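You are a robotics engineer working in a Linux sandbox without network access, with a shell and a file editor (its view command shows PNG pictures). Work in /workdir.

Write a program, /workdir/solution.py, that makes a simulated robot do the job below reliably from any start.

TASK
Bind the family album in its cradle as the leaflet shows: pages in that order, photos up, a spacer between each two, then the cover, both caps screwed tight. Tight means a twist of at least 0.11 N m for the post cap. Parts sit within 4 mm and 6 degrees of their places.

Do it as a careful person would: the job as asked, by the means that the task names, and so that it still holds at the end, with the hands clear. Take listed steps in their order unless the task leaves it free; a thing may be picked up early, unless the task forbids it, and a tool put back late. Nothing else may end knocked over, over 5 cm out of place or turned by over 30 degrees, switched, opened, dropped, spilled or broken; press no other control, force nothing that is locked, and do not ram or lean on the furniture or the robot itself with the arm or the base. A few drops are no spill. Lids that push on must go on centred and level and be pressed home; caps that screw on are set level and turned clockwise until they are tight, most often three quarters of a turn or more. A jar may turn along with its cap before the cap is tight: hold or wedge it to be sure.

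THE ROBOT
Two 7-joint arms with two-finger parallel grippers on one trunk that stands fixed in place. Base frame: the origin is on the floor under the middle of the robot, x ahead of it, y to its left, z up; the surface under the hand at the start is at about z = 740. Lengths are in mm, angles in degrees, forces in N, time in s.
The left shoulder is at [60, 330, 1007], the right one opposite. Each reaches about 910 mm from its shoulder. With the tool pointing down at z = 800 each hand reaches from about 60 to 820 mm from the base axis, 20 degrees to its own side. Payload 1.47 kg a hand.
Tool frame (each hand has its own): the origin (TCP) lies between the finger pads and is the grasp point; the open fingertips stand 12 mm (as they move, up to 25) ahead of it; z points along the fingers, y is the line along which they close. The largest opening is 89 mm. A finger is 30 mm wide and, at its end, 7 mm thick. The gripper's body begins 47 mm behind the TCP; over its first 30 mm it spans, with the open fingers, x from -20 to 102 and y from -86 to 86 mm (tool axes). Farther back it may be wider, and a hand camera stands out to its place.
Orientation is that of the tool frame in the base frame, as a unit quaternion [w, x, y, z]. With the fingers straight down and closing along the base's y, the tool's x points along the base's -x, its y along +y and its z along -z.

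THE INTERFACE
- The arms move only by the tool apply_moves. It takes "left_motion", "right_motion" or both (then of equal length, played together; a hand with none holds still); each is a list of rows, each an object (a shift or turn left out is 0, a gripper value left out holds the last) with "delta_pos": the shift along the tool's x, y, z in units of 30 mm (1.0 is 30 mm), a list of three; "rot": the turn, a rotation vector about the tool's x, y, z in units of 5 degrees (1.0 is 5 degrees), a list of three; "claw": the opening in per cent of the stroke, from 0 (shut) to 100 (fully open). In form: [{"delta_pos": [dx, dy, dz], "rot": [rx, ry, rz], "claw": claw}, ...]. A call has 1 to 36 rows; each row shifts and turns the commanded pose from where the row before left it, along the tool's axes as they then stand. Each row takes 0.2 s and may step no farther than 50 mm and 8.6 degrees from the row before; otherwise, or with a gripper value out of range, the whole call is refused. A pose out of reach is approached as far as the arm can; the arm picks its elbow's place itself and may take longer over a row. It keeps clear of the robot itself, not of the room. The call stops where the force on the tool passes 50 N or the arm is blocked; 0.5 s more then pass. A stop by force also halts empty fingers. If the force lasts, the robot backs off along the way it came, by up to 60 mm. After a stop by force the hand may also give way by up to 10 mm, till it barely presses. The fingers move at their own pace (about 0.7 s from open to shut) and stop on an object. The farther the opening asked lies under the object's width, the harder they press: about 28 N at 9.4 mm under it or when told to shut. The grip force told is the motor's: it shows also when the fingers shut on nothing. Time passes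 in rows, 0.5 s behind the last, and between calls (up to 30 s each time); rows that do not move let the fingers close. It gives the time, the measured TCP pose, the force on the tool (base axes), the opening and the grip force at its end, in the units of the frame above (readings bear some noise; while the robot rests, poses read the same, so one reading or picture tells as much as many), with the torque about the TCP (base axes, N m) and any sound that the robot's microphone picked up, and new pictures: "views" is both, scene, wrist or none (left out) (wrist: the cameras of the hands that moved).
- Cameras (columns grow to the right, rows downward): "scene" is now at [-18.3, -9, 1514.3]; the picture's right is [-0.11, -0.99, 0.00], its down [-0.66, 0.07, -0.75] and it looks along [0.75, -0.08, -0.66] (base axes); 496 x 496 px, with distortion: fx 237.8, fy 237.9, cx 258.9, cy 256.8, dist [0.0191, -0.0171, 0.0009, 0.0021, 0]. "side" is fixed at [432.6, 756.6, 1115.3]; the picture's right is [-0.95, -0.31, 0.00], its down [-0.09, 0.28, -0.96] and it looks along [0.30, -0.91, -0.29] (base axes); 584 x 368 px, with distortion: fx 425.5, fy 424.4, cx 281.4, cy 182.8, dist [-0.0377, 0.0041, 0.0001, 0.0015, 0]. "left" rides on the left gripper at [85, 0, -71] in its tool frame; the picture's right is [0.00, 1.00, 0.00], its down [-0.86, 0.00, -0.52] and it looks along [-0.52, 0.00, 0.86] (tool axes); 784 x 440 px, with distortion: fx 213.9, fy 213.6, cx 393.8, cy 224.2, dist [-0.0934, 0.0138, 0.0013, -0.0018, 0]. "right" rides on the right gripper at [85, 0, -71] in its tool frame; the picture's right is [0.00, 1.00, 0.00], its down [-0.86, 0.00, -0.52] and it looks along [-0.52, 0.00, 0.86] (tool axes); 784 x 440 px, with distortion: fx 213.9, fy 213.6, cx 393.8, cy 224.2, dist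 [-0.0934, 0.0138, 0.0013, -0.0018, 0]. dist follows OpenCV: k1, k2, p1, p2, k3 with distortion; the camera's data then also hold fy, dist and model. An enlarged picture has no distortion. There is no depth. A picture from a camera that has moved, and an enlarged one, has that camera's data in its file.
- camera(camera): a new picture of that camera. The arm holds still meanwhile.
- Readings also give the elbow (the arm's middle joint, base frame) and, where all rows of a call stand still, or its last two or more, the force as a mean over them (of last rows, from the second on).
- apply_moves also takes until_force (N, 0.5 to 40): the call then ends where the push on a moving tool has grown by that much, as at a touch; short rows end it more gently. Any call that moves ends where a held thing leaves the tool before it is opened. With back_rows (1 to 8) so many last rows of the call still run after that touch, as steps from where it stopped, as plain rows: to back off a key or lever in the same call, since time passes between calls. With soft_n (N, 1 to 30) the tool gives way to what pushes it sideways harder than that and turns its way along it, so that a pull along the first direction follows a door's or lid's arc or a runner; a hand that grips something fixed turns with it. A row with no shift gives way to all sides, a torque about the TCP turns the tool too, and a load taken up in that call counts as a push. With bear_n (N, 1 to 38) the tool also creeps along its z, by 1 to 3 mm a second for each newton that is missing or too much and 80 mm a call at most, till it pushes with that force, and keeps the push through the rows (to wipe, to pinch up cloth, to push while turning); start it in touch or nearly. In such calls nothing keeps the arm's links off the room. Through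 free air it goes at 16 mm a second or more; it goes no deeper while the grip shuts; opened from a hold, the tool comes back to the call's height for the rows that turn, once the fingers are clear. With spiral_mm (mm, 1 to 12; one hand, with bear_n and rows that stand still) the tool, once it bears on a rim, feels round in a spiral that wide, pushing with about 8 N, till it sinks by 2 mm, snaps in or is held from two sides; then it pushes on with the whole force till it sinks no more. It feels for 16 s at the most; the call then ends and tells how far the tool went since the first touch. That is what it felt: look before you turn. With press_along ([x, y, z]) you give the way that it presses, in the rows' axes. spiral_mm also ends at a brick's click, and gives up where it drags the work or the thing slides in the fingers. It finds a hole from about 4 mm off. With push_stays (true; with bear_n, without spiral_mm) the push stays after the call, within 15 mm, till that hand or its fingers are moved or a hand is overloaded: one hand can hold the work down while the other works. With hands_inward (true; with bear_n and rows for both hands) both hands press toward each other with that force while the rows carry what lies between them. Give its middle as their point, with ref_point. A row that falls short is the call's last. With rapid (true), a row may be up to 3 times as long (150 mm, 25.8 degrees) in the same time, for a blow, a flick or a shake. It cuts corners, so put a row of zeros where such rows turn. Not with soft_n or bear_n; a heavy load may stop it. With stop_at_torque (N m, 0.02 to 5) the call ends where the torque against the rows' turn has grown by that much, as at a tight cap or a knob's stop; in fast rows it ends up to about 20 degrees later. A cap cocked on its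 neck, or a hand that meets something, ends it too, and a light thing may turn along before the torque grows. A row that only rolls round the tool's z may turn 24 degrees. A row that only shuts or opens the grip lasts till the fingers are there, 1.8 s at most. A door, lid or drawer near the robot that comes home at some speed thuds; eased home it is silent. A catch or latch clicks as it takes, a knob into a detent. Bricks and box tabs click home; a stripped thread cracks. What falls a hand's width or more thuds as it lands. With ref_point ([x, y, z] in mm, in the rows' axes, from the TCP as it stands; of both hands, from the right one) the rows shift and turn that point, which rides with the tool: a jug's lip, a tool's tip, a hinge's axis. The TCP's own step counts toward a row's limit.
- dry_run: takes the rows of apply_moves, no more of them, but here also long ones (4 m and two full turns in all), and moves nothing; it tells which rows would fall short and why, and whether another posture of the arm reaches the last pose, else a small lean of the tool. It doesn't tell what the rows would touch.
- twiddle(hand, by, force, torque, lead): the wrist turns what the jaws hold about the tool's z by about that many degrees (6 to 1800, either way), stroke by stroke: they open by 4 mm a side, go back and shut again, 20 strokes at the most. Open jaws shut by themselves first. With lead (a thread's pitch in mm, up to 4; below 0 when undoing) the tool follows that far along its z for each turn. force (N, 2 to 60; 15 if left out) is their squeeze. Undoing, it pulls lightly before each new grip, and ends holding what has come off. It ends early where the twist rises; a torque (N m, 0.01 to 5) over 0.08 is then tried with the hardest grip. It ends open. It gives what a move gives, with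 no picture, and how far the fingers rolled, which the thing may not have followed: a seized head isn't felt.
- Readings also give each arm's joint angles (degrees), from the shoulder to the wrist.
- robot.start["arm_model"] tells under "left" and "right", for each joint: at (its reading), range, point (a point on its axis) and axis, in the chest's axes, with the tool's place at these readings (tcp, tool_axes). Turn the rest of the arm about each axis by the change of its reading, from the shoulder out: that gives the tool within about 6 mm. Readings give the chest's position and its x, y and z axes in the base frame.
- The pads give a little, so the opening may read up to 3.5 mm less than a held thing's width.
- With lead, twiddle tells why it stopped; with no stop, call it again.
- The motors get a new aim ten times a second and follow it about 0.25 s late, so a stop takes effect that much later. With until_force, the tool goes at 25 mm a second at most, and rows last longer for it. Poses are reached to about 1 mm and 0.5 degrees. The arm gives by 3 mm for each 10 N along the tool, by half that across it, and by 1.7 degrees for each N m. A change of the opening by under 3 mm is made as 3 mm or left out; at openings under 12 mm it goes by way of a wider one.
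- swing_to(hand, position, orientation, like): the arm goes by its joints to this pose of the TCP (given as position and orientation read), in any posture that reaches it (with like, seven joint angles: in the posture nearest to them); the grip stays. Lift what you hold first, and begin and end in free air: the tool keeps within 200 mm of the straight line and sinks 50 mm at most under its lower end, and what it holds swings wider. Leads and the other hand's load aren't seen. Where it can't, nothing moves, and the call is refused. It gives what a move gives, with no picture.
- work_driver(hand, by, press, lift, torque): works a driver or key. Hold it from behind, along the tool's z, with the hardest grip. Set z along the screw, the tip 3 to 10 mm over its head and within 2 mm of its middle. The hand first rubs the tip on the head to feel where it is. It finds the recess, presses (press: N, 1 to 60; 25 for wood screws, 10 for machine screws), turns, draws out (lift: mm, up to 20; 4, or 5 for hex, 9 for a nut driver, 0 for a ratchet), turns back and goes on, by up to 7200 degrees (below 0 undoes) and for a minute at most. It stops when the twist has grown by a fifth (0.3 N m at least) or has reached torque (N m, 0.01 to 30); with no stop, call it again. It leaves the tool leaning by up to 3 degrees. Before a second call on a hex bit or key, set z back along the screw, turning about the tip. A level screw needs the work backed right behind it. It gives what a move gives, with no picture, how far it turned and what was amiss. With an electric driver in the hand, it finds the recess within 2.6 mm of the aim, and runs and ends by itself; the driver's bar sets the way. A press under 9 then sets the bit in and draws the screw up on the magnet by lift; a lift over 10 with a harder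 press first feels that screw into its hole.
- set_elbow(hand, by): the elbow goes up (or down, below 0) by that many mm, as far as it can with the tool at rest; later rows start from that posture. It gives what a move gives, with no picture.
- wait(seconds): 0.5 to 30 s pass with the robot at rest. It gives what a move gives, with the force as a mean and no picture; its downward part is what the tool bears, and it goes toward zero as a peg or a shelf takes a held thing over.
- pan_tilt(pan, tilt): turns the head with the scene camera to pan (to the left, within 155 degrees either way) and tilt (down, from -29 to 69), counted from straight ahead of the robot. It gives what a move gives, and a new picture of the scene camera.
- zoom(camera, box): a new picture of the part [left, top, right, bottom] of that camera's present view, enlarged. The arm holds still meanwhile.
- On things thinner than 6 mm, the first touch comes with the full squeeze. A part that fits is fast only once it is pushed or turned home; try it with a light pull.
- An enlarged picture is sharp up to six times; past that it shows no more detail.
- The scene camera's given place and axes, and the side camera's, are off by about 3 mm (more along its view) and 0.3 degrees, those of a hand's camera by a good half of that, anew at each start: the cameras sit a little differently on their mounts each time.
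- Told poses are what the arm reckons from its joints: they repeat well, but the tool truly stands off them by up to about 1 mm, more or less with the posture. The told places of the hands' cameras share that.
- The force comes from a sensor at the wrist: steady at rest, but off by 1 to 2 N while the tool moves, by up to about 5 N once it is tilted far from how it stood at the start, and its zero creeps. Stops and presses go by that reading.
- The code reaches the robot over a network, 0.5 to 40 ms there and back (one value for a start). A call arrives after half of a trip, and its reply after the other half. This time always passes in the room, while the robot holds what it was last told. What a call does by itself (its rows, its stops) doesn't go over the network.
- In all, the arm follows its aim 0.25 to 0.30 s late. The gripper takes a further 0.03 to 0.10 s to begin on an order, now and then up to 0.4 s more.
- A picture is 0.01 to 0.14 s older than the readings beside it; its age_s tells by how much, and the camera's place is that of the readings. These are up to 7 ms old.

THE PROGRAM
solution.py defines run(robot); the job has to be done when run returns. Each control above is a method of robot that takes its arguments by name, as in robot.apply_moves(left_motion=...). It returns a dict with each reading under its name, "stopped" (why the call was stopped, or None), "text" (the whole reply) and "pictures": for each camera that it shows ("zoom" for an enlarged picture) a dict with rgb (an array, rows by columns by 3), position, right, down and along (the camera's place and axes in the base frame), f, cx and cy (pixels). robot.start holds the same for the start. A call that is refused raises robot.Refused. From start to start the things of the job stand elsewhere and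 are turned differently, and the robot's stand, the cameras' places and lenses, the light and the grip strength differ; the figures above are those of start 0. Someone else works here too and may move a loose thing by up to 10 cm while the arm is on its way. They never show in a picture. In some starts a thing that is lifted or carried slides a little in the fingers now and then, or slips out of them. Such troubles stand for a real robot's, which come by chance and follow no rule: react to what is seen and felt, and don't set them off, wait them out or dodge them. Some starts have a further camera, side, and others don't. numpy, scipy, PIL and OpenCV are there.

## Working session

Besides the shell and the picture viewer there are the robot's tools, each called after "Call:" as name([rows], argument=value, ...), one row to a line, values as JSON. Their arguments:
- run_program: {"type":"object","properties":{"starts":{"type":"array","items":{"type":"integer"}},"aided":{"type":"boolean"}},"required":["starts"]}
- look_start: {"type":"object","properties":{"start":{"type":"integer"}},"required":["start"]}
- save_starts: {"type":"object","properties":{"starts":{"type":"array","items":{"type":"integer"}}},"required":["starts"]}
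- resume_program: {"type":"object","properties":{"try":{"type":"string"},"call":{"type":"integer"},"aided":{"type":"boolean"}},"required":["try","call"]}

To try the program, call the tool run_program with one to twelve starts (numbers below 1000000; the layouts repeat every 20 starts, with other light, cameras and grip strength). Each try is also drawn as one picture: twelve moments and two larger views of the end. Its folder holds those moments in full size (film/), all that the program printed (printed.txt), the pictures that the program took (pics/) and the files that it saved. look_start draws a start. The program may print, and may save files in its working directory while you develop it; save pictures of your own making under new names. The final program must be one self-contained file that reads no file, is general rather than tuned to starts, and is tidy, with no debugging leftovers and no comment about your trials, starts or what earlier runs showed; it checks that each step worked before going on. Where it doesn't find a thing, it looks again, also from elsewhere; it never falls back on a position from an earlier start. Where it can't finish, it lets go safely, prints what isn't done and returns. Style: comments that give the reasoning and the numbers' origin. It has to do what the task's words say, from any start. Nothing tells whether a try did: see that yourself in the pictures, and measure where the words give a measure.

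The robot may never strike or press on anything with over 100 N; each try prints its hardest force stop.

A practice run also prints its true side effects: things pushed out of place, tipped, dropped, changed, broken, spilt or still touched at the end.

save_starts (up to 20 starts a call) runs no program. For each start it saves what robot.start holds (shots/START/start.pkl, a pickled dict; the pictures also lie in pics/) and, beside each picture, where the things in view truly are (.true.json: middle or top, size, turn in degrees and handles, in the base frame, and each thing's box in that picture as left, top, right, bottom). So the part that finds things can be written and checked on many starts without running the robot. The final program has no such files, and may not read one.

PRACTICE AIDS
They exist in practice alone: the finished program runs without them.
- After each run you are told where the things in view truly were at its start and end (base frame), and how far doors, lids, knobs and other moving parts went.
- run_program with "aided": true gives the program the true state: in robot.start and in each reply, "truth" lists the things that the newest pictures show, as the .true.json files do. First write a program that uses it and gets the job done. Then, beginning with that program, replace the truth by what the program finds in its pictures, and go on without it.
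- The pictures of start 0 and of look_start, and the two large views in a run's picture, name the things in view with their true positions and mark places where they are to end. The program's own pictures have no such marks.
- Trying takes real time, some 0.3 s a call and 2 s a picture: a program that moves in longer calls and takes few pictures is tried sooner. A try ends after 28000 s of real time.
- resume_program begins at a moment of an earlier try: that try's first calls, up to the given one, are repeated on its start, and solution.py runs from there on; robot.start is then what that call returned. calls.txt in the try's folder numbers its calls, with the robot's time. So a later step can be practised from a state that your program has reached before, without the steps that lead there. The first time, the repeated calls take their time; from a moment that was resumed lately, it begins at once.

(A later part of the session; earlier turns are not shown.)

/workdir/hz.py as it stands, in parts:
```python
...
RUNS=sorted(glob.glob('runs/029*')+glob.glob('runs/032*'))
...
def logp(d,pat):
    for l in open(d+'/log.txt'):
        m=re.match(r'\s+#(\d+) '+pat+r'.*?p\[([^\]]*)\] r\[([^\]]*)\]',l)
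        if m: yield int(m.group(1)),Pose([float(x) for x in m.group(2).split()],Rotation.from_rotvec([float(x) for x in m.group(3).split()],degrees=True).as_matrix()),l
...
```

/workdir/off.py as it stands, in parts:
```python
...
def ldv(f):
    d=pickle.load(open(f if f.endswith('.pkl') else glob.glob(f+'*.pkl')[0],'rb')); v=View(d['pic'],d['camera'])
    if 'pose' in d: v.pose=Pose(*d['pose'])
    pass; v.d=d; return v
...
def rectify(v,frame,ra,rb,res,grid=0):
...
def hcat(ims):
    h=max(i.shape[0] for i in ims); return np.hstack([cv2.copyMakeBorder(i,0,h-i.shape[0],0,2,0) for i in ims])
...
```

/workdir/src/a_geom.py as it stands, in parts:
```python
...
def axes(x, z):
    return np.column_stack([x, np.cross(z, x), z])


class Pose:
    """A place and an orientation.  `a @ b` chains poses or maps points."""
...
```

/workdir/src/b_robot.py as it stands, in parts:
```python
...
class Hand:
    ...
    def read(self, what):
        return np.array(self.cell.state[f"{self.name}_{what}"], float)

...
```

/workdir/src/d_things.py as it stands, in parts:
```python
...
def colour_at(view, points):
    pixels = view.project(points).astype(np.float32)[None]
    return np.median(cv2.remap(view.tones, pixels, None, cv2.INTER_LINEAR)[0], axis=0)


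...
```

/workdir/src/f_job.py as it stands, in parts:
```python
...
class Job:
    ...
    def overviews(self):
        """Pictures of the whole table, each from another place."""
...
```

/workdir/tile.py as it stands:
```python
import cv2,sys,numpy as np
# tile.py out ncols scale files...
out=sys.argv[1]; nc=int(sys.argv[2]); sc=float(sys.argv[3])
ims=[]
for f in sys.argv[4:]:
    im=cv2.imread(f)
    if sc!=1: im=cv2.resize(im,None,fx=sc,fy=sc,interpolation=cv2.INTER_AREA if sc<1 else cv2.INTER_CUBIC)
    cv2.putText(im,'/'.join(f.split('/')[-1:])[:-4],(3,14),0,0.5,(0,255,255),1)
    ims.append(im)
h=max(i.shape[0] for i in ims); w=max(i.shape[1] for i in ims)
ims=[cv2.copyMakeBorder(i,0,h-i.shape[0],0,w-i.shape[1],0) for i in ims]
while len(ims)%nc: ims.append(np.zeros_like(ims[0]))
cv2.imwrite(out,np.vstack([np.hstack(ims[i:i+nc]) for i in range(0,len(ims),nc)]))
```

View /workdir/v/a.png

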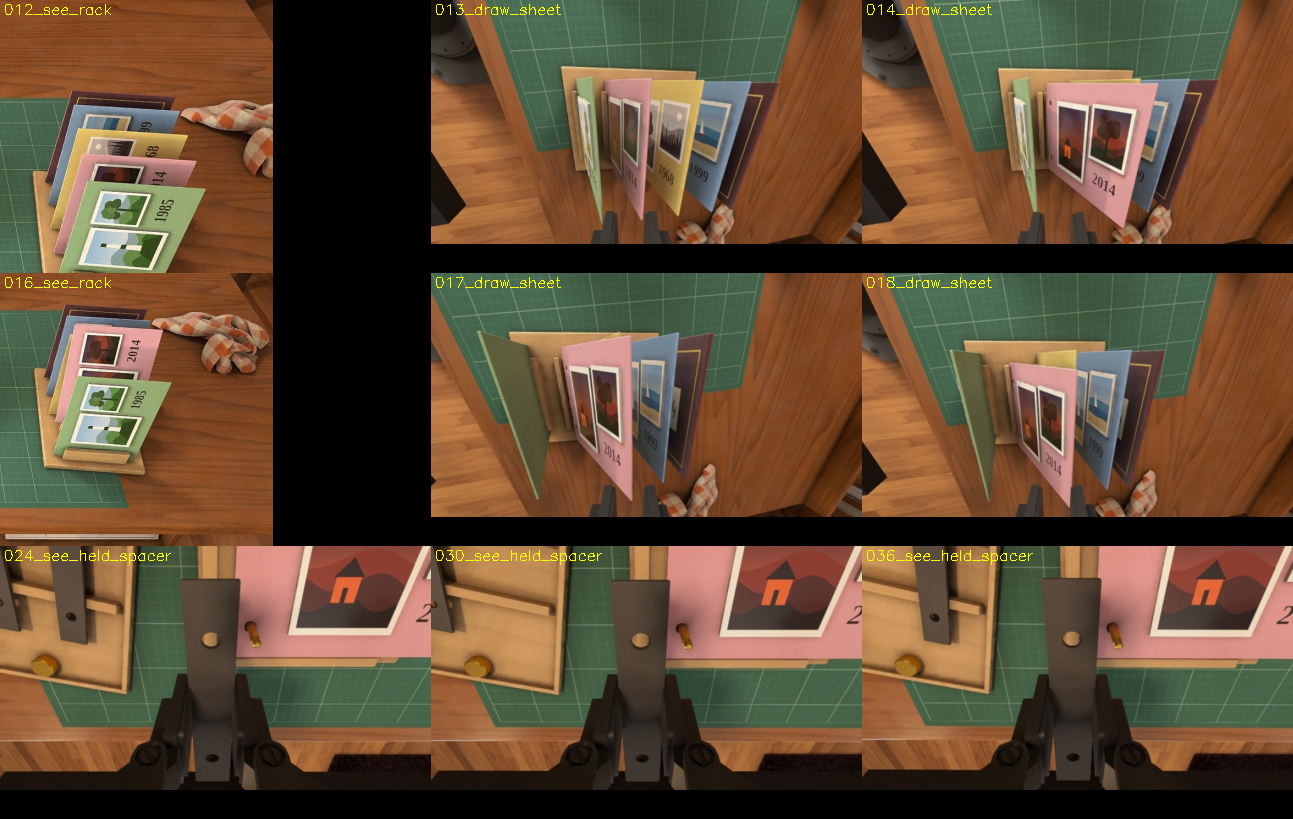

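```bash
cd /workdir && grep -H "locate: pass_sheet" runs/0{29,32,36}*/log.txt | sed 's/runs\///; s/\/log.txt: *//; s/locate: pass_sheet//; s/p\[[^]]*\] r\[[^]]*\] moved//' | python -c "
import sys,re
for l in sys.stdin:
    v=[float(x) for x in re.findall(r'-?[\d.]+',l.split(' p[')[1])]
    if max(abs(v[0]),abs(v[1]))>2.5 or abs(v[5])>2: print(l.strip())
"; echo; grep -H "left the tool" runs/0[23]*/log.txt | grep -v TROUBLE | sed 's/runs\///; s/\/log.txt//; s/ q\[[^]]*\]//; s/ T\[[^]]*\]//; s/; the comm.*//' | cut -c1-170; grep -H "not in the" runs/0[23]*/log.txt | sed 's/runs\///; s/\/log.txt//' | cut -c1-100
```

```text
029_start0#13  0.53 0.92  p[-3.11 -4.26  0.5 ] r[0.  0.  4.6]
029_start0#27  0.67 0.90  p[-1.72 -5.77  1.41] r[-0.   0.   4.7]
029_start0#59  0.56 0.88  p[-4.   -2.06 -0.11] r[-0.  0.  3.]
029_start0#64  0.61 0.90  p[-2.56  2.76  1.1 ] r[ 0.  -0.  -0.3]
029_start1#39  0.65 0.98  p[-1.25  3.4  -0.71] r[ 0.  0. -0.]
029_start7#13  0.70 0.85  p[-3.99 -1.69 -0.39] r[-0.  -0.   1.9]
029_start8#27  0.81 0.94  p[-6.47  4.16  0.17] r[ 0.  -0.  -0.7]
029_start8#58  0.61 1.00  p[ 1.36 17.26 -0.26] r[ 0. -0. -8.]
032_start12#13  0.74 0.98  p[-3.74 -1.99 -0.48] r[-0.  -0.   2.9]
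032_start12#52  0.62 0.98  p[-4.42 -2.09 -0.34] r[-0.  -0.   2.3]
032_start12#58  0.63 0.98  p[-5.76 -3.75  0.53] r[-0.  -0.   2.7]
032_start15#13  0.77 1.00  p[-0.05  2.92 -0.04] r[-0.  -0.   0.1]
032_start15#39  0.74 1.00  p[-0.25  2.66 -0.54] r[ 0.  0. -0.]
032_start17#26  0.80 0.96  p[-2.54 -2.23 -1.68] r[ 0.  -0.   2.3]
032_start18#59  0.64 1.00  p[-2.52 -1.44  0.28] r[ 0.  -0.   2.2]
032_start19#13  0.57 0.81  p[-7.   -3.3   0.91] r[0.  0.  4.4]
032_start19#27  0.70 0.96  p[ 1.26 13.15  1.26] r[ 0.  -0.  -6.7]
032_start9#26  0.66 0.90  p[-7.72 -5.2   0.99] r[-0.  -0.   3.7]
036_start102#14  0.78 0.96  p[-1.76  2.53  0.01] r[ 0.  -0.   0.2]
036_start102#41  0.76 1.00  p[-0.69  2.68 -0.09] r[-0.  -0.   0.2]
036_start102#53  0.75 0.98  p[-0.38  2.8  -0.19] r[ 0.  -0.   0.1]
036_start104#56  0.51 0.98  p[-2.74 -4.45  1.33] r[ 0.  -0.   3.5]
036_start17#29  0.80 1.00  p[ 2.67  0.05 -2.63] r[ 0.   0.  -0.1]
036_start17#55  0.62 0.90  p[-5.43 -2.1  -2.15] r[0.  0.  2.6]
036_start17#61  0.57 1.00  p[ 3.44  0.2  -1.1 ] r[-0.   0.  -0.3]

020_start0:260 t370 l swing:202<park:679 p[597.7, 177.3, 1050.6] F[4.2, 6.0, 7.9] w6.4 g0 like[-31, -32, 2, 124, 1, 88, -30] stopped (right hand): the held thing left the
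025_start1:261 t364 r draw_sheet:797<add_sheet:884 p[610.5, -351.3, 968.4] F[1.1, 1.0, 0.6] w0.0 g23  stopped in row 1 (right hand): the held thing left the tool
025_start8:103 t151 r draw_sheet:796<add_sheet:884 p[676.6, -274.5, 968.4] F[0.1, 0.3, 0.2] w0.0 g23  stopped in row 4 (right hand): the held thing left the tool
029_start7:218 t319 r carry:249<draw_sheet:964 p[649.4, -210.7, 975.7] F[0.0, 0.3, 0.6] w0.0 g23  stopped in row 5 (right hand): the held thing left the tool
032_start13:40 t66 r carry:249<draw_sheet:979 p[630.1, -226.1, 975.0] F[0.3, -0.4, 0.5] w0.0 g20  stopped in row 5 (right hand): the held thing left the tool
032_start13:228 t344 r carry:249<draw_sheet:979 p[672.2, -225.5, 977.1] F[-0.3, -0.2, 0.2] w0.0 g23  stopped in row 5 (right hand): the held thing left the tool
032_start13:406 t576 l rise:267<pick:1159 p[669.0, 317.6, 806.9] F[0.0, 0.5, 0.7] w0.0 g21  stopped in row 1 (left hand): the held thing left the tool
032_start13:428 t605 l rise:267<pick:1159 p[667.9, 315.4, 875.2] F[0.1, 0.6, 0.4] w0.0 g22  stopped in row 2 (left hand): the held thing left the tool
032_start18:216 t308 r carry:249<draw_sheet:979 p[551.4, -251.5, 976.6] F[1.5, -0.1, 0.8] w0.0 g16  stopped in row 5 (right hand): the held thing left the tool
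032_start18:314 t449 l rise:267<pick:1159 p[479.8, 293.5, 875.6] F[0.2, 0.0, -0.1] w0.0 g18  stopped in row 2 (left hand): the held thing left the tool
035_start1:61 t91 l pick:1170<tumble:1322 p[500.2, 277.5, 779.8] F[0.1, 0.3, -0.2] w0.0 g23  stopped in row 1 (left hand): the held thing left the tool
035_start1:83 t122 l pick:1170<tumble:1322 p[495.5, 266.1, 780.3] F[0.2, 0.6, 3.4] w0.0 g23  stopped in row 1 (left hand): the held thing left the tool
036_start101:42 t66 r carry:249<draw_sheet:996 p[493.8, -341.3, 980.2] F[0.0, -0.1, 1.3] w0.0 g23  stopped in row 5 (right hand): the held thing left the tool
036_start19:44 t72 r carry:249<draw_sheet:998 p[446.5, -208.1, 1147.3] F[-0.4, -0.1, 0.1] w0.0 g21  stopped in row 8 (right hand): the held thing left the tool
032_start11:   #74 attempt: TROUBLE the near cap it is not in the left hand
032_start11:   #78 attempt: TROUBLE the near cap it is not in the left hand
032_start13:   #90 attempt: TROUBLE the far cap it is not in the left hand
032_start18:   #67 attempt: TROUBLE the far cap it is not in the left hand
036_start101:   #18 attempt: TROUBLE page 1 it is not in the right hand
```

```bash
cd /workdir && sed -i "s/^RUNS=.*/RUNS=sorted(glob.glob('runs\/029*')+glob.glob('runs\/032*')+glob.glob('runs\/036*'))/" hz.py && cat > t19.py <<'EOF'
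exec(open('hz.py').read())
for d in RUNS:
    o=[]
    for pat in ('see_spacers?:','locate: take_spacer','locate: see_held_spacer'):
        C=[]
        for n,p,l in list(logp(d,pat)):
            sc=[float(x) for x in re.findall(r'[\d.]+ [\d.]+ p',l)[0][:-2].split()]
            if sc[1]<0.9: continue
            v=ldv(glob.glob(d+'/%03d_*.pkl'%n)[0])
            C.append([colour_at(v,p@[[x,y,0] for x in xs for y in (-6,0,6)]) for xs in ((25,30,50,55,60),(-25,-30,-50,-55))])
        if C: C=np.array(C).reshape(-1,3); o.append('%.1f-%.1f %.2f %.2f'%(C[:,0].min(),C[:,0].max(),*np.median(C[:,1:],0)))
    print(d[5:],' | '.join(o))
EOF
python t19.py
```

```text
029_start0 4.9-5.0 0.07 0.07 | 4.6-5.0 0.06 0.06 | 4.3-4.9 0.05 0.04
029_start1 4.9-5.1 0.12 0.09 | 4.6-5.0 0.11 0.08 | 4.2-4.9 0.11 0.06
029_start3 
029_start5 4.9-4.9 0.05 0.08 | 4.8-5.0 0.03 0.06 | 4.6-4.9 0.02 0.06
029_start7 4.8-4.9 0.11 0.07 | 4.7-4.9 0.09 0.06 | 4.5-4.8 0.09 0.05
029_start8 5.0-5.1 0.08 0.10 | 4.5-5.1 0.08 0.10 | 4.1-5.0 0.08 0.09
032_start10 4.7-4.9 0.15 0.11 | 4.6-4.9 0.14 0.10 | 4.3-4.8 0.13 0.09
032_start11 5.0-5.0 0.11 0.14 | 4.6-5.0 0.09 0.13 | 4.3-4.9 0.07 0.10
032_start12 5.0-5.1 0.12 0.11 | 4.7-5.0 0.11 0.10 | 4.4-4.9 0.11 0.09
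032_start13 4.9-5.1 0.13 0.08 | 4.6-5.1 0.12 0.06 | 4.5-5.0 0.12 0.07
032_start14 5.0-5.1 0.14 0.13 | 4.8-5.0 0.12 0.10 | 4.7-4.9 0.12 0.10
032_start15 4.8-4.9 0.16 0.13 | 4.4-4.8 0.14 0.11 | 4.2-4.7 0.14 0.10
032_start16 
032_start17 4.4-5.1 0.12 0.10 | 4.6-5.1 0.11 0.12 | 4.2-4.9 0.12 0.12
032_start18 4.8-5.0 0.13 0.11 | 4.6-5.0 0.11 0.09 | 4.4-4.8 0.11 0.08
032_start19 4.4-5.2 0.13 0.12 | 4.8-5.2 0.12 0.09 | 4.5-5.0 0.11 0.08
032_start3 4.9-5.0 0.19 0.16 | 4.8-4.9 0.18 0.15 | 4.7-4.9 0.15 0.12
032_start9 5.0-5.1 0.12 0.13 | 4.7-5.1 0.10 0.10 | 4.7-5.0 0.09 0.09
036_start101 
036_start102 4.4-5.0 0.16 0.15 | 4.6-5.0 0.15 0.13 | 4.2-4.9 0.15 0.12
036_start104 4.8-5.0 0.21 0.15 | 4.5-4.9 0.19 0.14 | 4.3-4.8 0.17 0.10
036_start16 4.5-4.7 0.16 0.16 | 4.3-4.7 0.15 0.14 | 4.3-4.5 0.13 0.13
036_start17 4.5-5.2 0.12 0.12 | 4.5-5.2 0.11 0.11 | 4.2-5.0 0.12 0.11
036_start18 4.8-5.0 0.13 0.11 | 4.6-4.9 0.11 0.09 | 4.5-4.9 0.11 0.08
036_start19 
036_start3 4.9-5.0 0.19 0.16 | 4.7-4.9 0.18 0.15 | 4.7-4.8 0.15 0.12
```

```bash
cd /workdir && python - <<'EOF'
exec(open('hz.py').read())
v=ldv('runs/032_start13/088_find_part.pkl'); a=cv2.resize(v.rgb[60:400,560:,::-1],None,fx=2,fy=2,interpolation=cv2.INTER_CUBIC)
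f=sorted(glob.glob('runs/036_start19/*overviews.pkl'))[-1]; v=ldv(f)
v=ldv('runs/036_start19/015_overviews.pkl')
b=rectify(v,Pose([0,0,740],axes(-Y,Z)),(-450,550),(0,800),1.2,50)
cv2.imwrite('v/a.png',hcat([a,b]))
EOF
ls runs/036_start101/film; python -c "
import cv2
a=cv2.imread('/workdir/shots/2/pics/000_side.png'); print(None if a is None else a.shape)
import glob
f=sorted(glob.glob('/workdir/shots/*/pics/000_side.png')); print(f)
cv2.imwrite('/workdir/v/b.png',cv2.vconcat([cv2.hconcat([cv2.imread(x) for x in f[i:i+2]]) for i in (0,2)]))"
```

```text
00_0s.png
01_10s.png
02_18s.png
03_37s.png
04_52s.png
05_66s.png
06_81s.png
07_92s.png
08_111s.png
09_125s.png
10_135s.png
11_147s.png
(368, 584, 3)
['/workdir/shots/0/pics/000_side.png', '/workdir/shots/1/pics/000_side.png', '/workdir/shots/10/pics/000_side.png', '/workdir/shots/11/pics/000_side.png', '/workdir/shots/12/pics/000_side.png', '/workdir/shots/13/pics/000_side.png', '/workdir/shots/14/pics/000_side.png', '/workdir/shots/15/pics/000_side.png', '/workdir/shots/16/pics/000_side.png', '/workdir/shots/17/pics/000_side.png', '/workdir/shots/18/pics/000_side.png', '/workdir/shots/19/pics/000_side.png', '/workdir/shots/2/pics/000_side.png', '/workdir/shots/3/pics/000_side.png', '/workdir/shots/4/pics/000_side.png', '/workdir/shots/5/pics/000_side.png', '/workdir/shots/6/pics/000_side.png', '/workdir/shots/7/pics/000_side.png', '/workdir/shots/8/pics/000_side.png', '/workdir/shots/9/pics/000_side.png', '/workdir/shots/900/pics/000_side.png', '/workdir/shots/901/pics/000_side.png', '/workdir/shots/902/pics/000_side.png', '/workdir/shots/903/pics/000_side.png', '/workdir/shots/904/pics/000_side.png', '/workdir/shots/905/pics/000_side.png', '/workdir/shots/906/pics/000_side.png', '/workdir/shots/907/pics/000_side.png',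 '/workdir/shots/908/pics/000_side.png', '/workdir/shots/909/pics/000_side.png', '/workdir/shots/910/pics/000_side.png', '/workdir/shots/911/pics/000_side.png', '/workdir/shots/912/pics/000_side.png', '/workdir/shots/913/pics/000_side.png', '/workdir/shots/914/pics/000_side.png', '/workdir/shots/915/pics/000_side.png', '/workdir/shots/916/pics/000_side.png', '/workdir/shots/917/pics/000_side.png', '/workdir/shots/918/pics/000_side.png', '/workdir/shots/919/pics/000_side.png']
```

View /workdir/v/a.png

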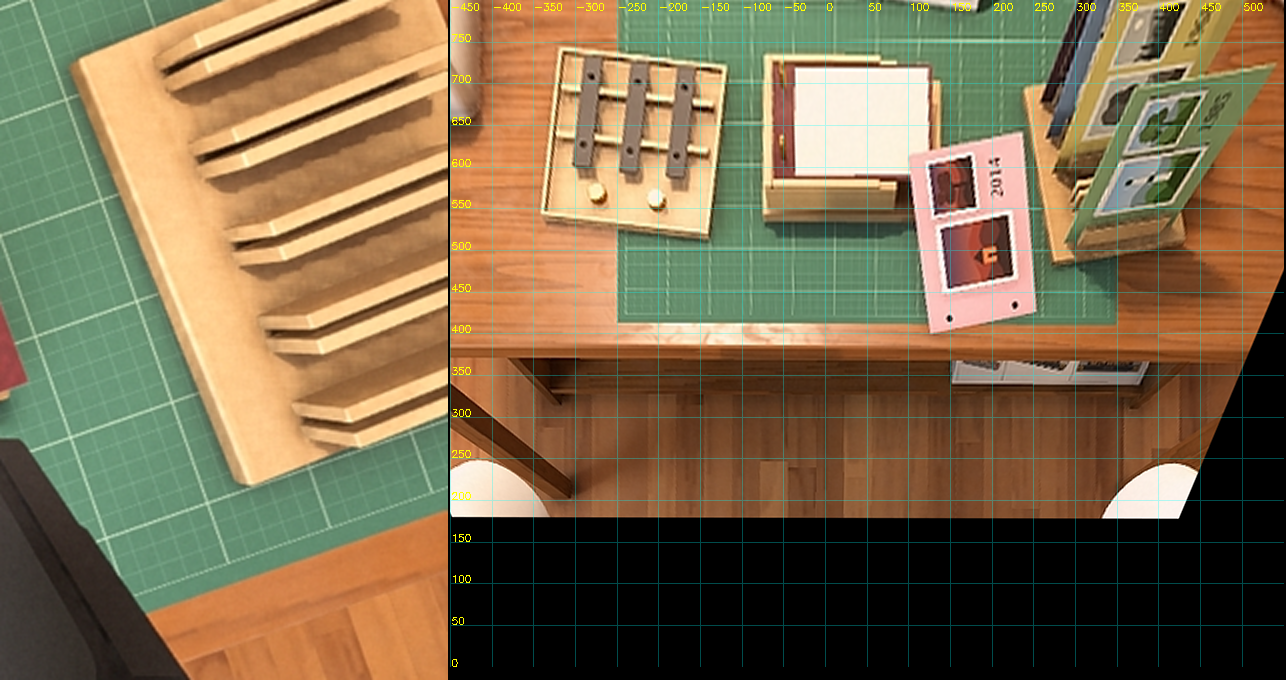

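```bash
cd /workdir && grep -E "#.*(find_upright|pick|set_cap|TROUBLE|see_held_cap)" runs/036_start104/log.txt | tail -22 | cut -c1-170; grep -E "#.*tighten" runs/036_start104/log.txt | awk '{printf "%s:%s:%s ",$3,$4,$5}'; echo; for s in 17 3 18 102; do echo == $s; grep -E "#.*(find_upright|set_cap)" runs/036_start$s/log.txt | sed 's/ p\[.*//' | awk '{$1="";printf "%s;",$0}'; echo; done; python tile.py v/a.png 5 0.36 $(ls runs/036_start104/*.jpg | tail -24 | grep -v -e view_album -e find_parts)
```

```text
   #69 set_cap: 0.42
   #70 locate: see_held_cap 0.95 1.00 p[700.05 146.68 822.2 ] r[  0.1  -0.1 -15.9] moved p[ 0.  -0.3  0.2] r[0. 0. 0.]
   #70 set_cap: [0. 0. 0.] 4.22 [-1.04 -0.4   7.2 ]
   #72 find_upright_cap: 0.77 0.50 0.02 p[582.54 314.34 756.  ] r[0. 0. 0.] p[581.84 314.34 756.  ] r[  0.   0. -50.]
   #72 pick: 10.14
   #74 find_upright_cap: 0.37 0.76 0.52 p[611.61 335.8  756.  ] r[0. 0. 0.] p[616.21 337.2  756.  ] r[ 0.  0. -5.]
   #74 pick: 10.24
   #76 find_upright_cap: 0.72 0.51 0.84 p[618.66 336.41 756.  ] r[0. 0. 0.] p[616.96 334.41 756.  ] r[ 0.  0. 55.]
   #76 pick: 0.66
   #76 attempt: TROUBLE the near cap the fingers met something beside it
   #80 find_upright_cap: 0.80 0.52 0.85 p[629.97 365.4  756.  ] r[0. 0. 0.] p[626.97 364.4  756.  ] r[ 0.  0. 20.]
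   #80 pick: 10.14
   #84 find_upright_cap: 0.35 0.78 0.52 p[612.14 335.8  756.  ] r[0. 0. 0.] p[615.74 336.2  756.  ] r[  0.   0. -10.]
   #84 pick: 10.02
   #88 find_upright_cap: 0.75 0.48 0.03 p[617.66 337.51 756.  ] r[0. 0. 0.] p[615.66 335.21 756.  ] r[ 0.  0. 50.]
   #89 pick: 7.93
   #91 locate: see_held_cap 0.91 1.00 p[574.   162.85 850.59] r[ -0.1   0.  -18.1] moved p[ 0.   -1.   -0.21] r[0. 0. 0.]
   #92 locate: see_held_cap 0.96 1.00 p[623.28 153.74 827.22] r[  0.    0.  -18.1] moved p[ 0.    1.54 -0.47] r[0. 0. 0.]
   #92 set_cap: 1.22
   #93 locate: see_held_cap 0.96 1.00 p[619.92 147.26 822.75] r[  0.    0.  -18.2] moved p[0.   0.1  0.22] r[0. 0. 0.]
   #93 set_cap: [0. 0. 0.] 4.48 [-0.88  0.39  7.75]
   #93 attempt: TROUBLE the near cap it does not get tight
0:False:-60.02 1:False:-60.02 2:False:-60.02 3:False:-60.02 4:False:-60.02 5:False:-60.02 6:False:-60.02 7:False:-60.02 8:False:-60.02 9:False:-60.02 10:False:-60.02 11:False:-60.02 12:True:46.83 13:True:42.00 0:False:-59.99 1:False:-59.99 2:False:-59.99 3:False:-59.99 4:False:-59.99 5:False:-59.99 6:False:-59.99 7:False:-59.99 8:False:-59.99 9:False:-59.99 10:False:-59.99 11:False:-59.99 12:True:38.69 13:True:37.52 14:True:-26.34 15:True:36.26 16:True:34.51 17:True:35.68 18:True:35.79 19:True:36.02 20:True:3.25 21:True:35.45 22:True:35.56 23:True:34.62 24:True:33.13 25:True:35.09 26:True:31.74 27:True:34.98 28:True:-28.70 29:True:33.70 0:True:-59.21 1:True:31.75 2:True:33.60 3:True:31.18 4:True:2.57 5:True:31.63 6:False:-59.97 7:True:29.10 8:True:31.07 9:True:58.36 
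== 17
 find_upright_cap: 0.87 0.49 0.02; set_cap: 1.10; set_cap: [0. 0. 0.] 4.45 [-0.52 0.84 7.65]; find_upright_cap: 0.88 0.48 0.02; find_upright_cap: 0.41 0.83 0.59; find_upright_cap: 0.85 0.53 0.88; find_upright_cap: 0.44 0.83 0.61; find_upright_cap: 0.88 0.45 0.02; set_cap: 0.81; set_cap: [0. 0. 0.] 4.69 [-0.99 0.25 7.12];
== 3
 find_upright_cap: 0.72 0.51 0.01; set_cap: 1.07; set_cap: [0. 0. 0.] 4.64 [-0.61 0.39 7.43]; find_upright_cap: 0.74 0.50 0.02; find_upright_cap: 0.38 0.79 0.48; find_upright_cap: 0.74 0.53 0.79; find_upright_cap: 0.37 0.83 0.48; find_upright_cap: 0.71 0.49 0.02; set_cap: 1.16; set_cap: [0. 0. 0.] 4.32 [-0.67 0.22 7.84];
== 18
 find_upright_cap: 0.77 0.50 0.01; set_cap: 0.58; set_cap: [0. 0. 0.] 4.64 [-0.85 0.26 6.94]; find_upright_cap: 0.78 0.51 0.01; find_upright_cap: 0.41 0.87 0.45; find_upright_cap: 0.80 0.55 0.87; find_upright_cap: 0.39 0.86 0.43; find_upright_cap: 0.76 0.49 0.01; set_cap: 0.68; set_cap: [0. 0. 0.] 4.24 [-0.45 0.15 7.43];
== 102
 find_upright_cap: 0.78 0.51 0.02; set_cap: 0.61; set_cap: [0. 0. 0.] 4.30 [-0.13 -0.14 7.31]; find_upright_cap: 0.84 0.51 0.02; find_upright_cap: 0.36 0.81 0.55; find_upright_cap: 0.77 0.54 0.88; find_upright_cap: 0.44 0.78 0.55; find_upright_cap: 0.85 0.52 0.02; set_cap: 0.86; set_cap: [0. 0. 0.] 4.80 [-0.28 0.29 7.06];
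```

View /workdir/v/a.png

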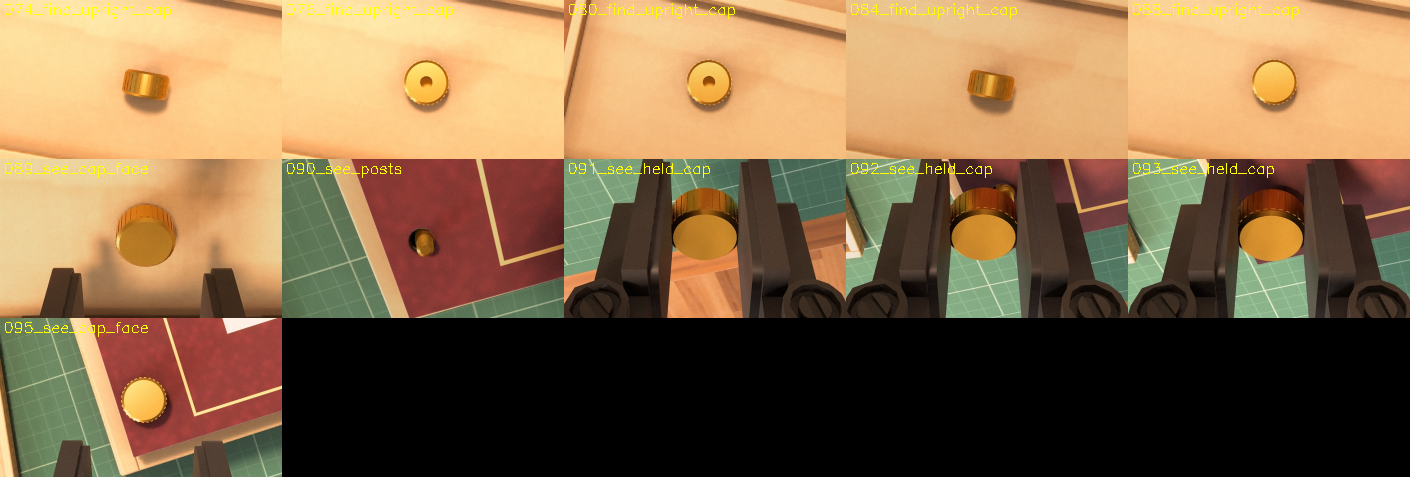

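```bash
cd /workdir; ls; wc -l src/*; cat mk.sh
```

```text
aik.py
an1.py
an2.py
bak
e1.py
e2.py
e3.py
e4.py
e5.py
e6.py
hz.py
kin.py
lg.sh
mk.sh
mktab.py
mont.py
off.py
pics
rect.py
runs
shots
solution.py
src
start0
stats.py
summ.py
t1.py
t10.py
t11.py
t12.py
t13.py
t14.py
t15.py
t16.py
t17.py
t18.py
t19.py
t2.py
t3.py
t4.py
t5.py
t6.py
t7.py
t8.py
t9.py
tile.py
v
xbase.py
    93 src/a_geom.py
   255 src/b_robot.py
   121 src/c_see.py
   155 src/d_things.py
    30 src/dev.py
    96 src/e_holds.py
   514 src/e_job.py
   514 src/e_job_old.py
   385 src/f_job.py
   354 src/g_small.py
     1 src/tab.py
    37 src/x0.py
    81 src/x1.py
    43 src/x2.py
    13 src/x3.py
    14 src/x4.py
    34 src/x5.py
    12 src/x6.py
     9 src/x7.py
  2761 total
cat src/a_geom.py src/b_robot.py src/c_see.py src/d_things.py src/e_holds.py src/f_job.py src/g_small.py src/dev.py $@ > solution.py; python -m pyflakes solution.py 2>/dev/null; python -c "import ast;ast.parse(open('solution.py').read())"
```

```bash
cd /workdir; cat src/a_geom.py src/b_robot.py
```

```text
"""Bind the family album: four pages with spacers between them, the cover, two caps.

The right hand lifts each sheet out of the rack from above and passes it to the left
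hand, which lays it over the posts from the robot's side (the rack leaves no room for
a level right hand).  The right hand's camera lines holes and posts up meanwhile.
The left hand sets the spacers and the caps under its own camera.

Lengths are in mm and angles in degrees, in the base frame unless said otherwise.
"""
import copy
import itertools

import cv2
import numpy as np
from scipy.optimize import linear_sum_assignment
from scipy.spatial.transform import Rotation

X, Y, Z = np.eye(3)


class Trouble(Exception):
    """A step did not work."""


# ---------------------------------------------------------------- geometry

def unit(v):
    return v / np.linalg.norm(v, axis=-1, keepdims=True)


def turn(axis, degrees):
    return Rotation.from_rotvec(unit(np.asarray(axis, float)) * np.radians(degrees)).as_matrix()


def heading(v):
    return np.degrees(np.arctan2(v[1], v[0]))


def level(degrees):
    """The level unit vector with this heading."""
    return turn(Z, degrees) @ X


def axes(x, z):
    return np.column_stack([x, np.cross(z, x), z])


class Pose:
    """A place and an orientation.  `a @ b` chains poses or maps points."""

    def __init__(self, p, R=np.eye(3)):
        self.p, self.R = np.array(p, float), np.array(R, float)

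    def __matmul__(self, other):
        if isinstance(other, Pose):
            return Pose(self.p + self.R @ other.p, self.R @ other.R)
        return np.asarray(other, float) @ self.R.T + self.p

    def inverse(self):
        return Pose(-self.R.T @ self.p, self.R.T)

    def shifted(self, by):
        return Pose(self.p + by, self.R)

    def at_height(self, z):
        return Pose([self.p[0], self.p[1], z], self.R)

    def backed(self, by):
        """Moved back along its own z."""
        return self.shifted(-by * self.R[:, 2])

    def turned(self, axis, degrees, about=None):
        about = self.p if about is None else about
        R = turn(axis, degrees)
        return Pose(about + R @ (self.p - about), R @ self.R)

    def twist_to(self, other):
        """The rotation vector (degrees, own axes) that leads to the other orientation."""
        return Rotation.from_matrix(self.R.T @ other.R).as_rotvec(degrees=True)

    def toward(self, other, share):
        R = Rotation.from_rotvec(self.twist_to(other) * share, degrees=True).as_matrix()
        return Pose(self.p + (other.p - self.p) * share, self.R @ R)

    def gap(self, other):
        return np.linalg.norm(other.p - self.p), np.linalg.norm(self.twist_to(other))


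def downward(camera_heading, lean=0):
    """Fingers down, the camera on the given side, the tips swung that way by `lean`."""
    x = level(camera_heading)
    return turn(np.cross(x, Z), lean) @ axes(x, -Z)


# ---------------------------------------------------------------- the robot

# Link lengths, read off robot.start["arm_model"] with all joints at zero: (along, across).
UPPER_ARM, FOREARM, WRIST = (293.0, 52.5), (342.5, 77.5), (247.0, 76.0)
FULL_STRETCH = 645   # shoulder to wrist; the straight arm spans 648.8
EASY_STRETCH = 628   # up to here the elbow is bent enough to follow rows well
STROKE = 89.0        # the largest opening
TIP = 24.0           # nearly shut fingertips stand this far ahead of the TCP
ROW_TIME = 0.2
LENS = np.array([85.0, 0, -71])   # a hand's camera in the tool frame; it looks 31 degrees inward


class Hand:
    """One arm with its gripper.  Rows are relative, so it keeps the commanded pose."""

    def __init__(self, cell, name):
        self.cell, self.name = cell, name
        self.side = 1 if name == "right" else -1
        model = cell.state["arm_model"][name]
        self.low, self.high = np.array(model["range"]).T
        self.shoulder = np.array(cell.state["chest position"]) + model["point"][0]
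        self.aim = self.pose
        self.mount_error = np.zeros(3)   # of its camera, in the tool's axes
        self.load = None                 # the pose of what it holds, in the tool frame
        self.way_back = []               # the poses passed since that was taken
        # Out to the side, the arm is in the way of neither the other nor the head.
        self.rest = Pose([330, -480 * self.side, 1100], downward(0))

    def read(self, what):
        return np.array(self.cell.state[f"{self.name}_{what}"], float)

    @property
    def pose(self):
        w, x, y, z = self.read("orientation")
        return Pose(self.read("position"), Rotation.from_quat([x, y, z, w]).as_matrix())

    @property
    def width(self):
        return float(self.read("width"))

    @property
    def holds(self):
        return self.load is not None and self.width > 1

    def stretch(self, pose):
        """The least distance from shoulder to wrist with which a pose can be held."""
        d = pose.backed(WRIST[0]).p - self.shoulder
        along = d @ pose.R[:, 2]
        return np.hypot(along, np.sqrt(d @ d - along ** 2) - WRIST[1])

    def least_lean(self, *pose_makers, least=0):
        """The least lean with which all these poses (functions of it) are in easy reach."""
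        leans = range(least, 37, 2)
        stretch = [max(self.stretch(make(lean)) for make in pose_makers) for lean in leans]
        return leans[np.argmin(np.maximum(stretch, EASY_STRETCH))]

    def azimuth(self, point):
        return heading(point - self.shoulder)

    def postures(self, pose):
        """All joint sets that reach a pose, with elbow and wrist places.

        The last joint fixes the wrist.  The forearm then has to be square to the sixth
        axis and at a known angle to the line from the shoulder, which leaves two ways.
        """
        def dot(a, b):
            return (a * b).sum(-1, keepdims=True)

        def angle(a, b, about):
            return np.arctan2(dot(np.cross(a, b), about), dot(a, b))

        x, y, z = pose.R.T
        q7 = np.radians(np.arange(-174, 175, 3.0))[:, None]
        c, s = np.cos(q7 * self.side), np.sin(q7 * self.side)
        x6, y6 = s * y - c * x, -s * x - c * y
        wrist = pose.p - WRIST[0] * z + WRIST[1] * x6
        span = np.linalg.norm(wrist - self.shoulder, axis=1, keepdims=True)
        line = (wrist - self.shoulder) / span
        upper, fore = np.hypot(*UPPER_ARM), np.hypot(*FOREARM)
        found = []
        with np.errstate(invalid="ignore"):
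            cone = (np.arccos((fore ** 2 + span ** 2 - upper ** 2) / (2 * fore * span))
                    + np.arctan2(FOREARM[1], FOREARM[0]))
            a, b = dot(line, z), dot(line, x6)
            for way, flip in itertools.product((1, -1), repeat=2):
                q6 = -np.arctan2(b, a) - way * np.arccos(np.cos(cone) / np.hypot(a, b))
                z5 = np.cos(q6) * z - np.sin(q6) * x6
                x4 = np.cos(cone) * unit(z5 - dot(z5, line) * line) - np.sin(cone) * line
                y4 = np.cross(z5, x4)
                elbow = wrist - FOREARM[0] * z5 + FOREARM[1] * x4
                up = unit(elbow - self.shoulder)
                z3 = (UPPER_ARM[0] * up - UPPER_ARM[1] * np.cross(y4, up)) / upper
                q1 = np.arctan2(flip * z3[:, 1:2], flip * z3[:, :1])
                y2 = np.hstack([-np.sin(q1), np.cos(q1), 0 * q1])
                q = np.degrees(np.hstack([
                    self.side * q1, flip * np.arccos(z3[:, 2:]), self.side * angle(y2, y4, z3),
                    angle(z3, z5, y4) % (2 * np.pi), self.side * angle(y4, y6, z5),
                    (q6 + np.pi) % (2 * np.pi) - np.pi, q7]))
                found.append(np.hstack([q, elbow])[((q > self.low) & (q < self.high)).all(1)])
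        found = np.vstack(found)
        return found[:, :7], found[:, 7:]

    def swing(self, pose):
        """Go by the joints, into the plainest posture: elbow up, joints off their ends."""
        q, elbow = self.postures(pose)
        if not len(q):
            raise Trouble(f"the {self.name} hand cannot reach {pose.p.round()}")
        room = np.minimum(q - self.low, self.high - q).min(1)
        # A sixth joint below zero would hang the wrist under a level tool.
        merit = np.minimum(room, 45) + elbow[:, 2] / 5 - np.abs(q[:, 2]) / 4 - 200 * (q[:, 5] < 10)
        x, y, z, w = Rotation.from_matrix(pose.R).as_quat()
        reply = self.cell.call("swing_to", hand=self.name, position=pose.p.tolist(),
                               orientation=[w, x, y, z], like=q[np.argmax(merit)].tolist())
        self.arrive(pose, reply["stopped"])

    def move(self, *poses, speed=200, spin=40, width=None, **stops):
        """Go straight through the poses (mm/s, degrees/s).  With a stop condition,
        tell whether it was met; any other stop is trouble."""
        rows, last = [], self.aim
        for goal in poses:
            far, round_ = last.gap(goal)
            count = max(1, int(np.ceil(max(far / speed, round_ / spin) / ROW_TIME - 0.01)))
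            start = last
            for i in range(count):
                # The robot takes rows to a tenth of a mm and degree; the rest goes into the next.
                step = start.toward(goal, (i + 1) / count)
                shift, twist = (last.inverse() @ step.p).round(1), last.twist_to(step).round(1)
                last = last @ Pose(shift, Rotation.from_rotvec(twist, degrees=True).as_matrix())
                row = {"delta_pos": (shift / 30).tolist(), "rot": (twist / 5).tolist()}
                if width is not None:
                    row["claw"] = min(100, 100 * width / STROKE)
                rows.append((row, last))
        for first in range(0, len(rows), 36):
            part = rows[first:first + 36]
            motion = {f"{self.name}_motion": [row for row, _ in part]}
            stopped = self.cell.call("apply_moves", **motion, **stops)["stopped"]
            if stopped and stops and "asked" in stopped:
                self.aim = self.pose
                return True
            self.arrive(part[-1][1], stopped)
        return False

    def arrive(self, goal, stopped):
        far, round_ = self.pose.gap(goal)
        if stopped or far > 6 or round_ > 3:
            self.aim = self.pose
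            raise Trouble(f"the {self.name} hand did not get to {goal.p.round()}: "
                          f"{stopped or f'{far:.0f} mm and {round_:.0f} degrees short'}")
        self.aim = goal

    def grip(self, width):
        self.move(self.aim, width=width)

    def carry(self, *poses, **pace):
        self.move(*poses, **pace)
        self.way_back += poses

    def put_back(self):
        """Go back the way it came, and feel for the end."""
        place, *way = self.way_back
        self.rise(way[-1].p[2] if way else 0)
        self.move(*way[::-1], speed=100, spin=30)
        self.move(place, until_force=3)
        self.load = None

    def rise(self, z):
        """Go up to a height, and in toward the shoulder where the reach asks for it."""
        goal = self.aim.at_height(max(z, self.aim.p[2]))
        for _ in range(30):
            if self.stretch(goal) > EASY_STRETCH:
                goal = goal.shifted(-10 * level(self.azimuth(goal.p)))
        try:
            self.move(goal)
        except Trouble:
            # Close to the trunk the arm may stop a little short, which is high enough.
            if self.pose.p[2] < z - 50:
                raise


def tones(rgb):
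    """Brightness and two colour ratios, as logarithms: contrasts then hold in any light."""
    r, g, b = np.moveaxis(np.log(rgb.astype(np.float32) + 16), -1, 0)
    return np.dstack([(r + g + b) / 3, r - g, g - b])


class View:
    """A picture with its camera's geometry."""

    def __init__(self, picture, camera):
        self.rgb, self.camera = picture["rgb"], camera
        self.tones = tones(self.rgb)
        self.pose = Pose(picture["position"],
                         np.column_stack([picture[k] for k in ("right", "down", "along")]))
        self.f = np.array([picture["f"], picture.get("fy", picture["f"])])
        self.centre = np.array([picture["cx"], picture["cy"]])
        self.dist = picture.get("dist")

    def project(self, points):
        q = (np.asarray(points, float) - self.pose.p) @ self.pose.R
        xy = q[..., :2] / np.maximum(q[..., 2:], 1)
        if self.dist is not None:
            # Only used to aim a zoom, so the radial terms are enough.
            r2 = np.minimum((xy ** 2).sum(-1, keepdims=True), 5)
            xy = xy * (1 + self.dist[0] * r2 + self.dist[1] * r2 ** 2)
        return self.centre + self.f * xy

    def scale(self, point):
        """Pixels to the mm at a point."""
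        return self.f[0] / max((point - self.pose.p) @ self.pose.R[:, 2], 1)


class Cell:
    """The robot with its latest readings and its cameras."""

    def __init__(self, robot):
        self.robot, self.state = robot, dict(robot.start)
        self.left, self.right = Hand(self, "left"), Hand(self, "right")
        self.hands = {"left": self.left, "right": self.right}
        self.cameras = {name: View(shot, name) for name, shot in robot.start["pictures"].items()}
        self.mounts = {name: hand.pose.inverse() @ self.cameras[name].pose
                       for name, hand in self.hands.items()}

    def call(self, control, **arguments):
        try:
            reply = getattr(self.robot, control)(**arguments)
        except self.robot.Refused as why:
            raise Trouble(f"{control} was refused: {why}") from None
        self.state.update(reply)
        return reply

    def turn_head(self, point):
        d = point - self.cameras["scene"].pose.p
        tilt = np.degrees(np.arctan2(-d[2], np.hypot(d[0], d[1])))
        reply = self.call("pan_tilt", pan=float(heading(d)), tilt=float(min(tilt, 68)))
        self.cameras["scene"] = View(reply["pictures"]["scene"], "scene")

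    def look(self, camera, points, margin):
        """An enlarged picture that holds the points and a margin round them."""
        whole = self.cameras[camera]
        if camera in self.hands:
            whole.pose = self.hands[camera].pose @ self.mounts[camera]
        ring = margin * np.array([level(a) for a in range(0, 360, 45)])
        pixels = whole.project((np.reshape(points, (-1, 1, 3)) + ring).reshape(-1, 3))
        size = np.array(whole.rgb.shape[1::-1])
        low, high = np.clip(pixels.min(0), 0, size), np.clip(pixels.max(0), 0, size)
        half = np.maximum(high - low, size / 6) / 2   # pictures are sharp up to six times
        middle = np.clip((low + high) / 2, half, size - half)
        box = np.round([*(middle - half), *(middle + half)]).astype(int).tolist()
        view = View(self.call("zoom", camera=camera, box=box)["pictures"]["zoom"], camera)
        if camera in self.hands:
            hand = self.hands[camera]
            view.pose = view.pose.shifted(hand.pose.R @ hand.mount_error)
        return view
```

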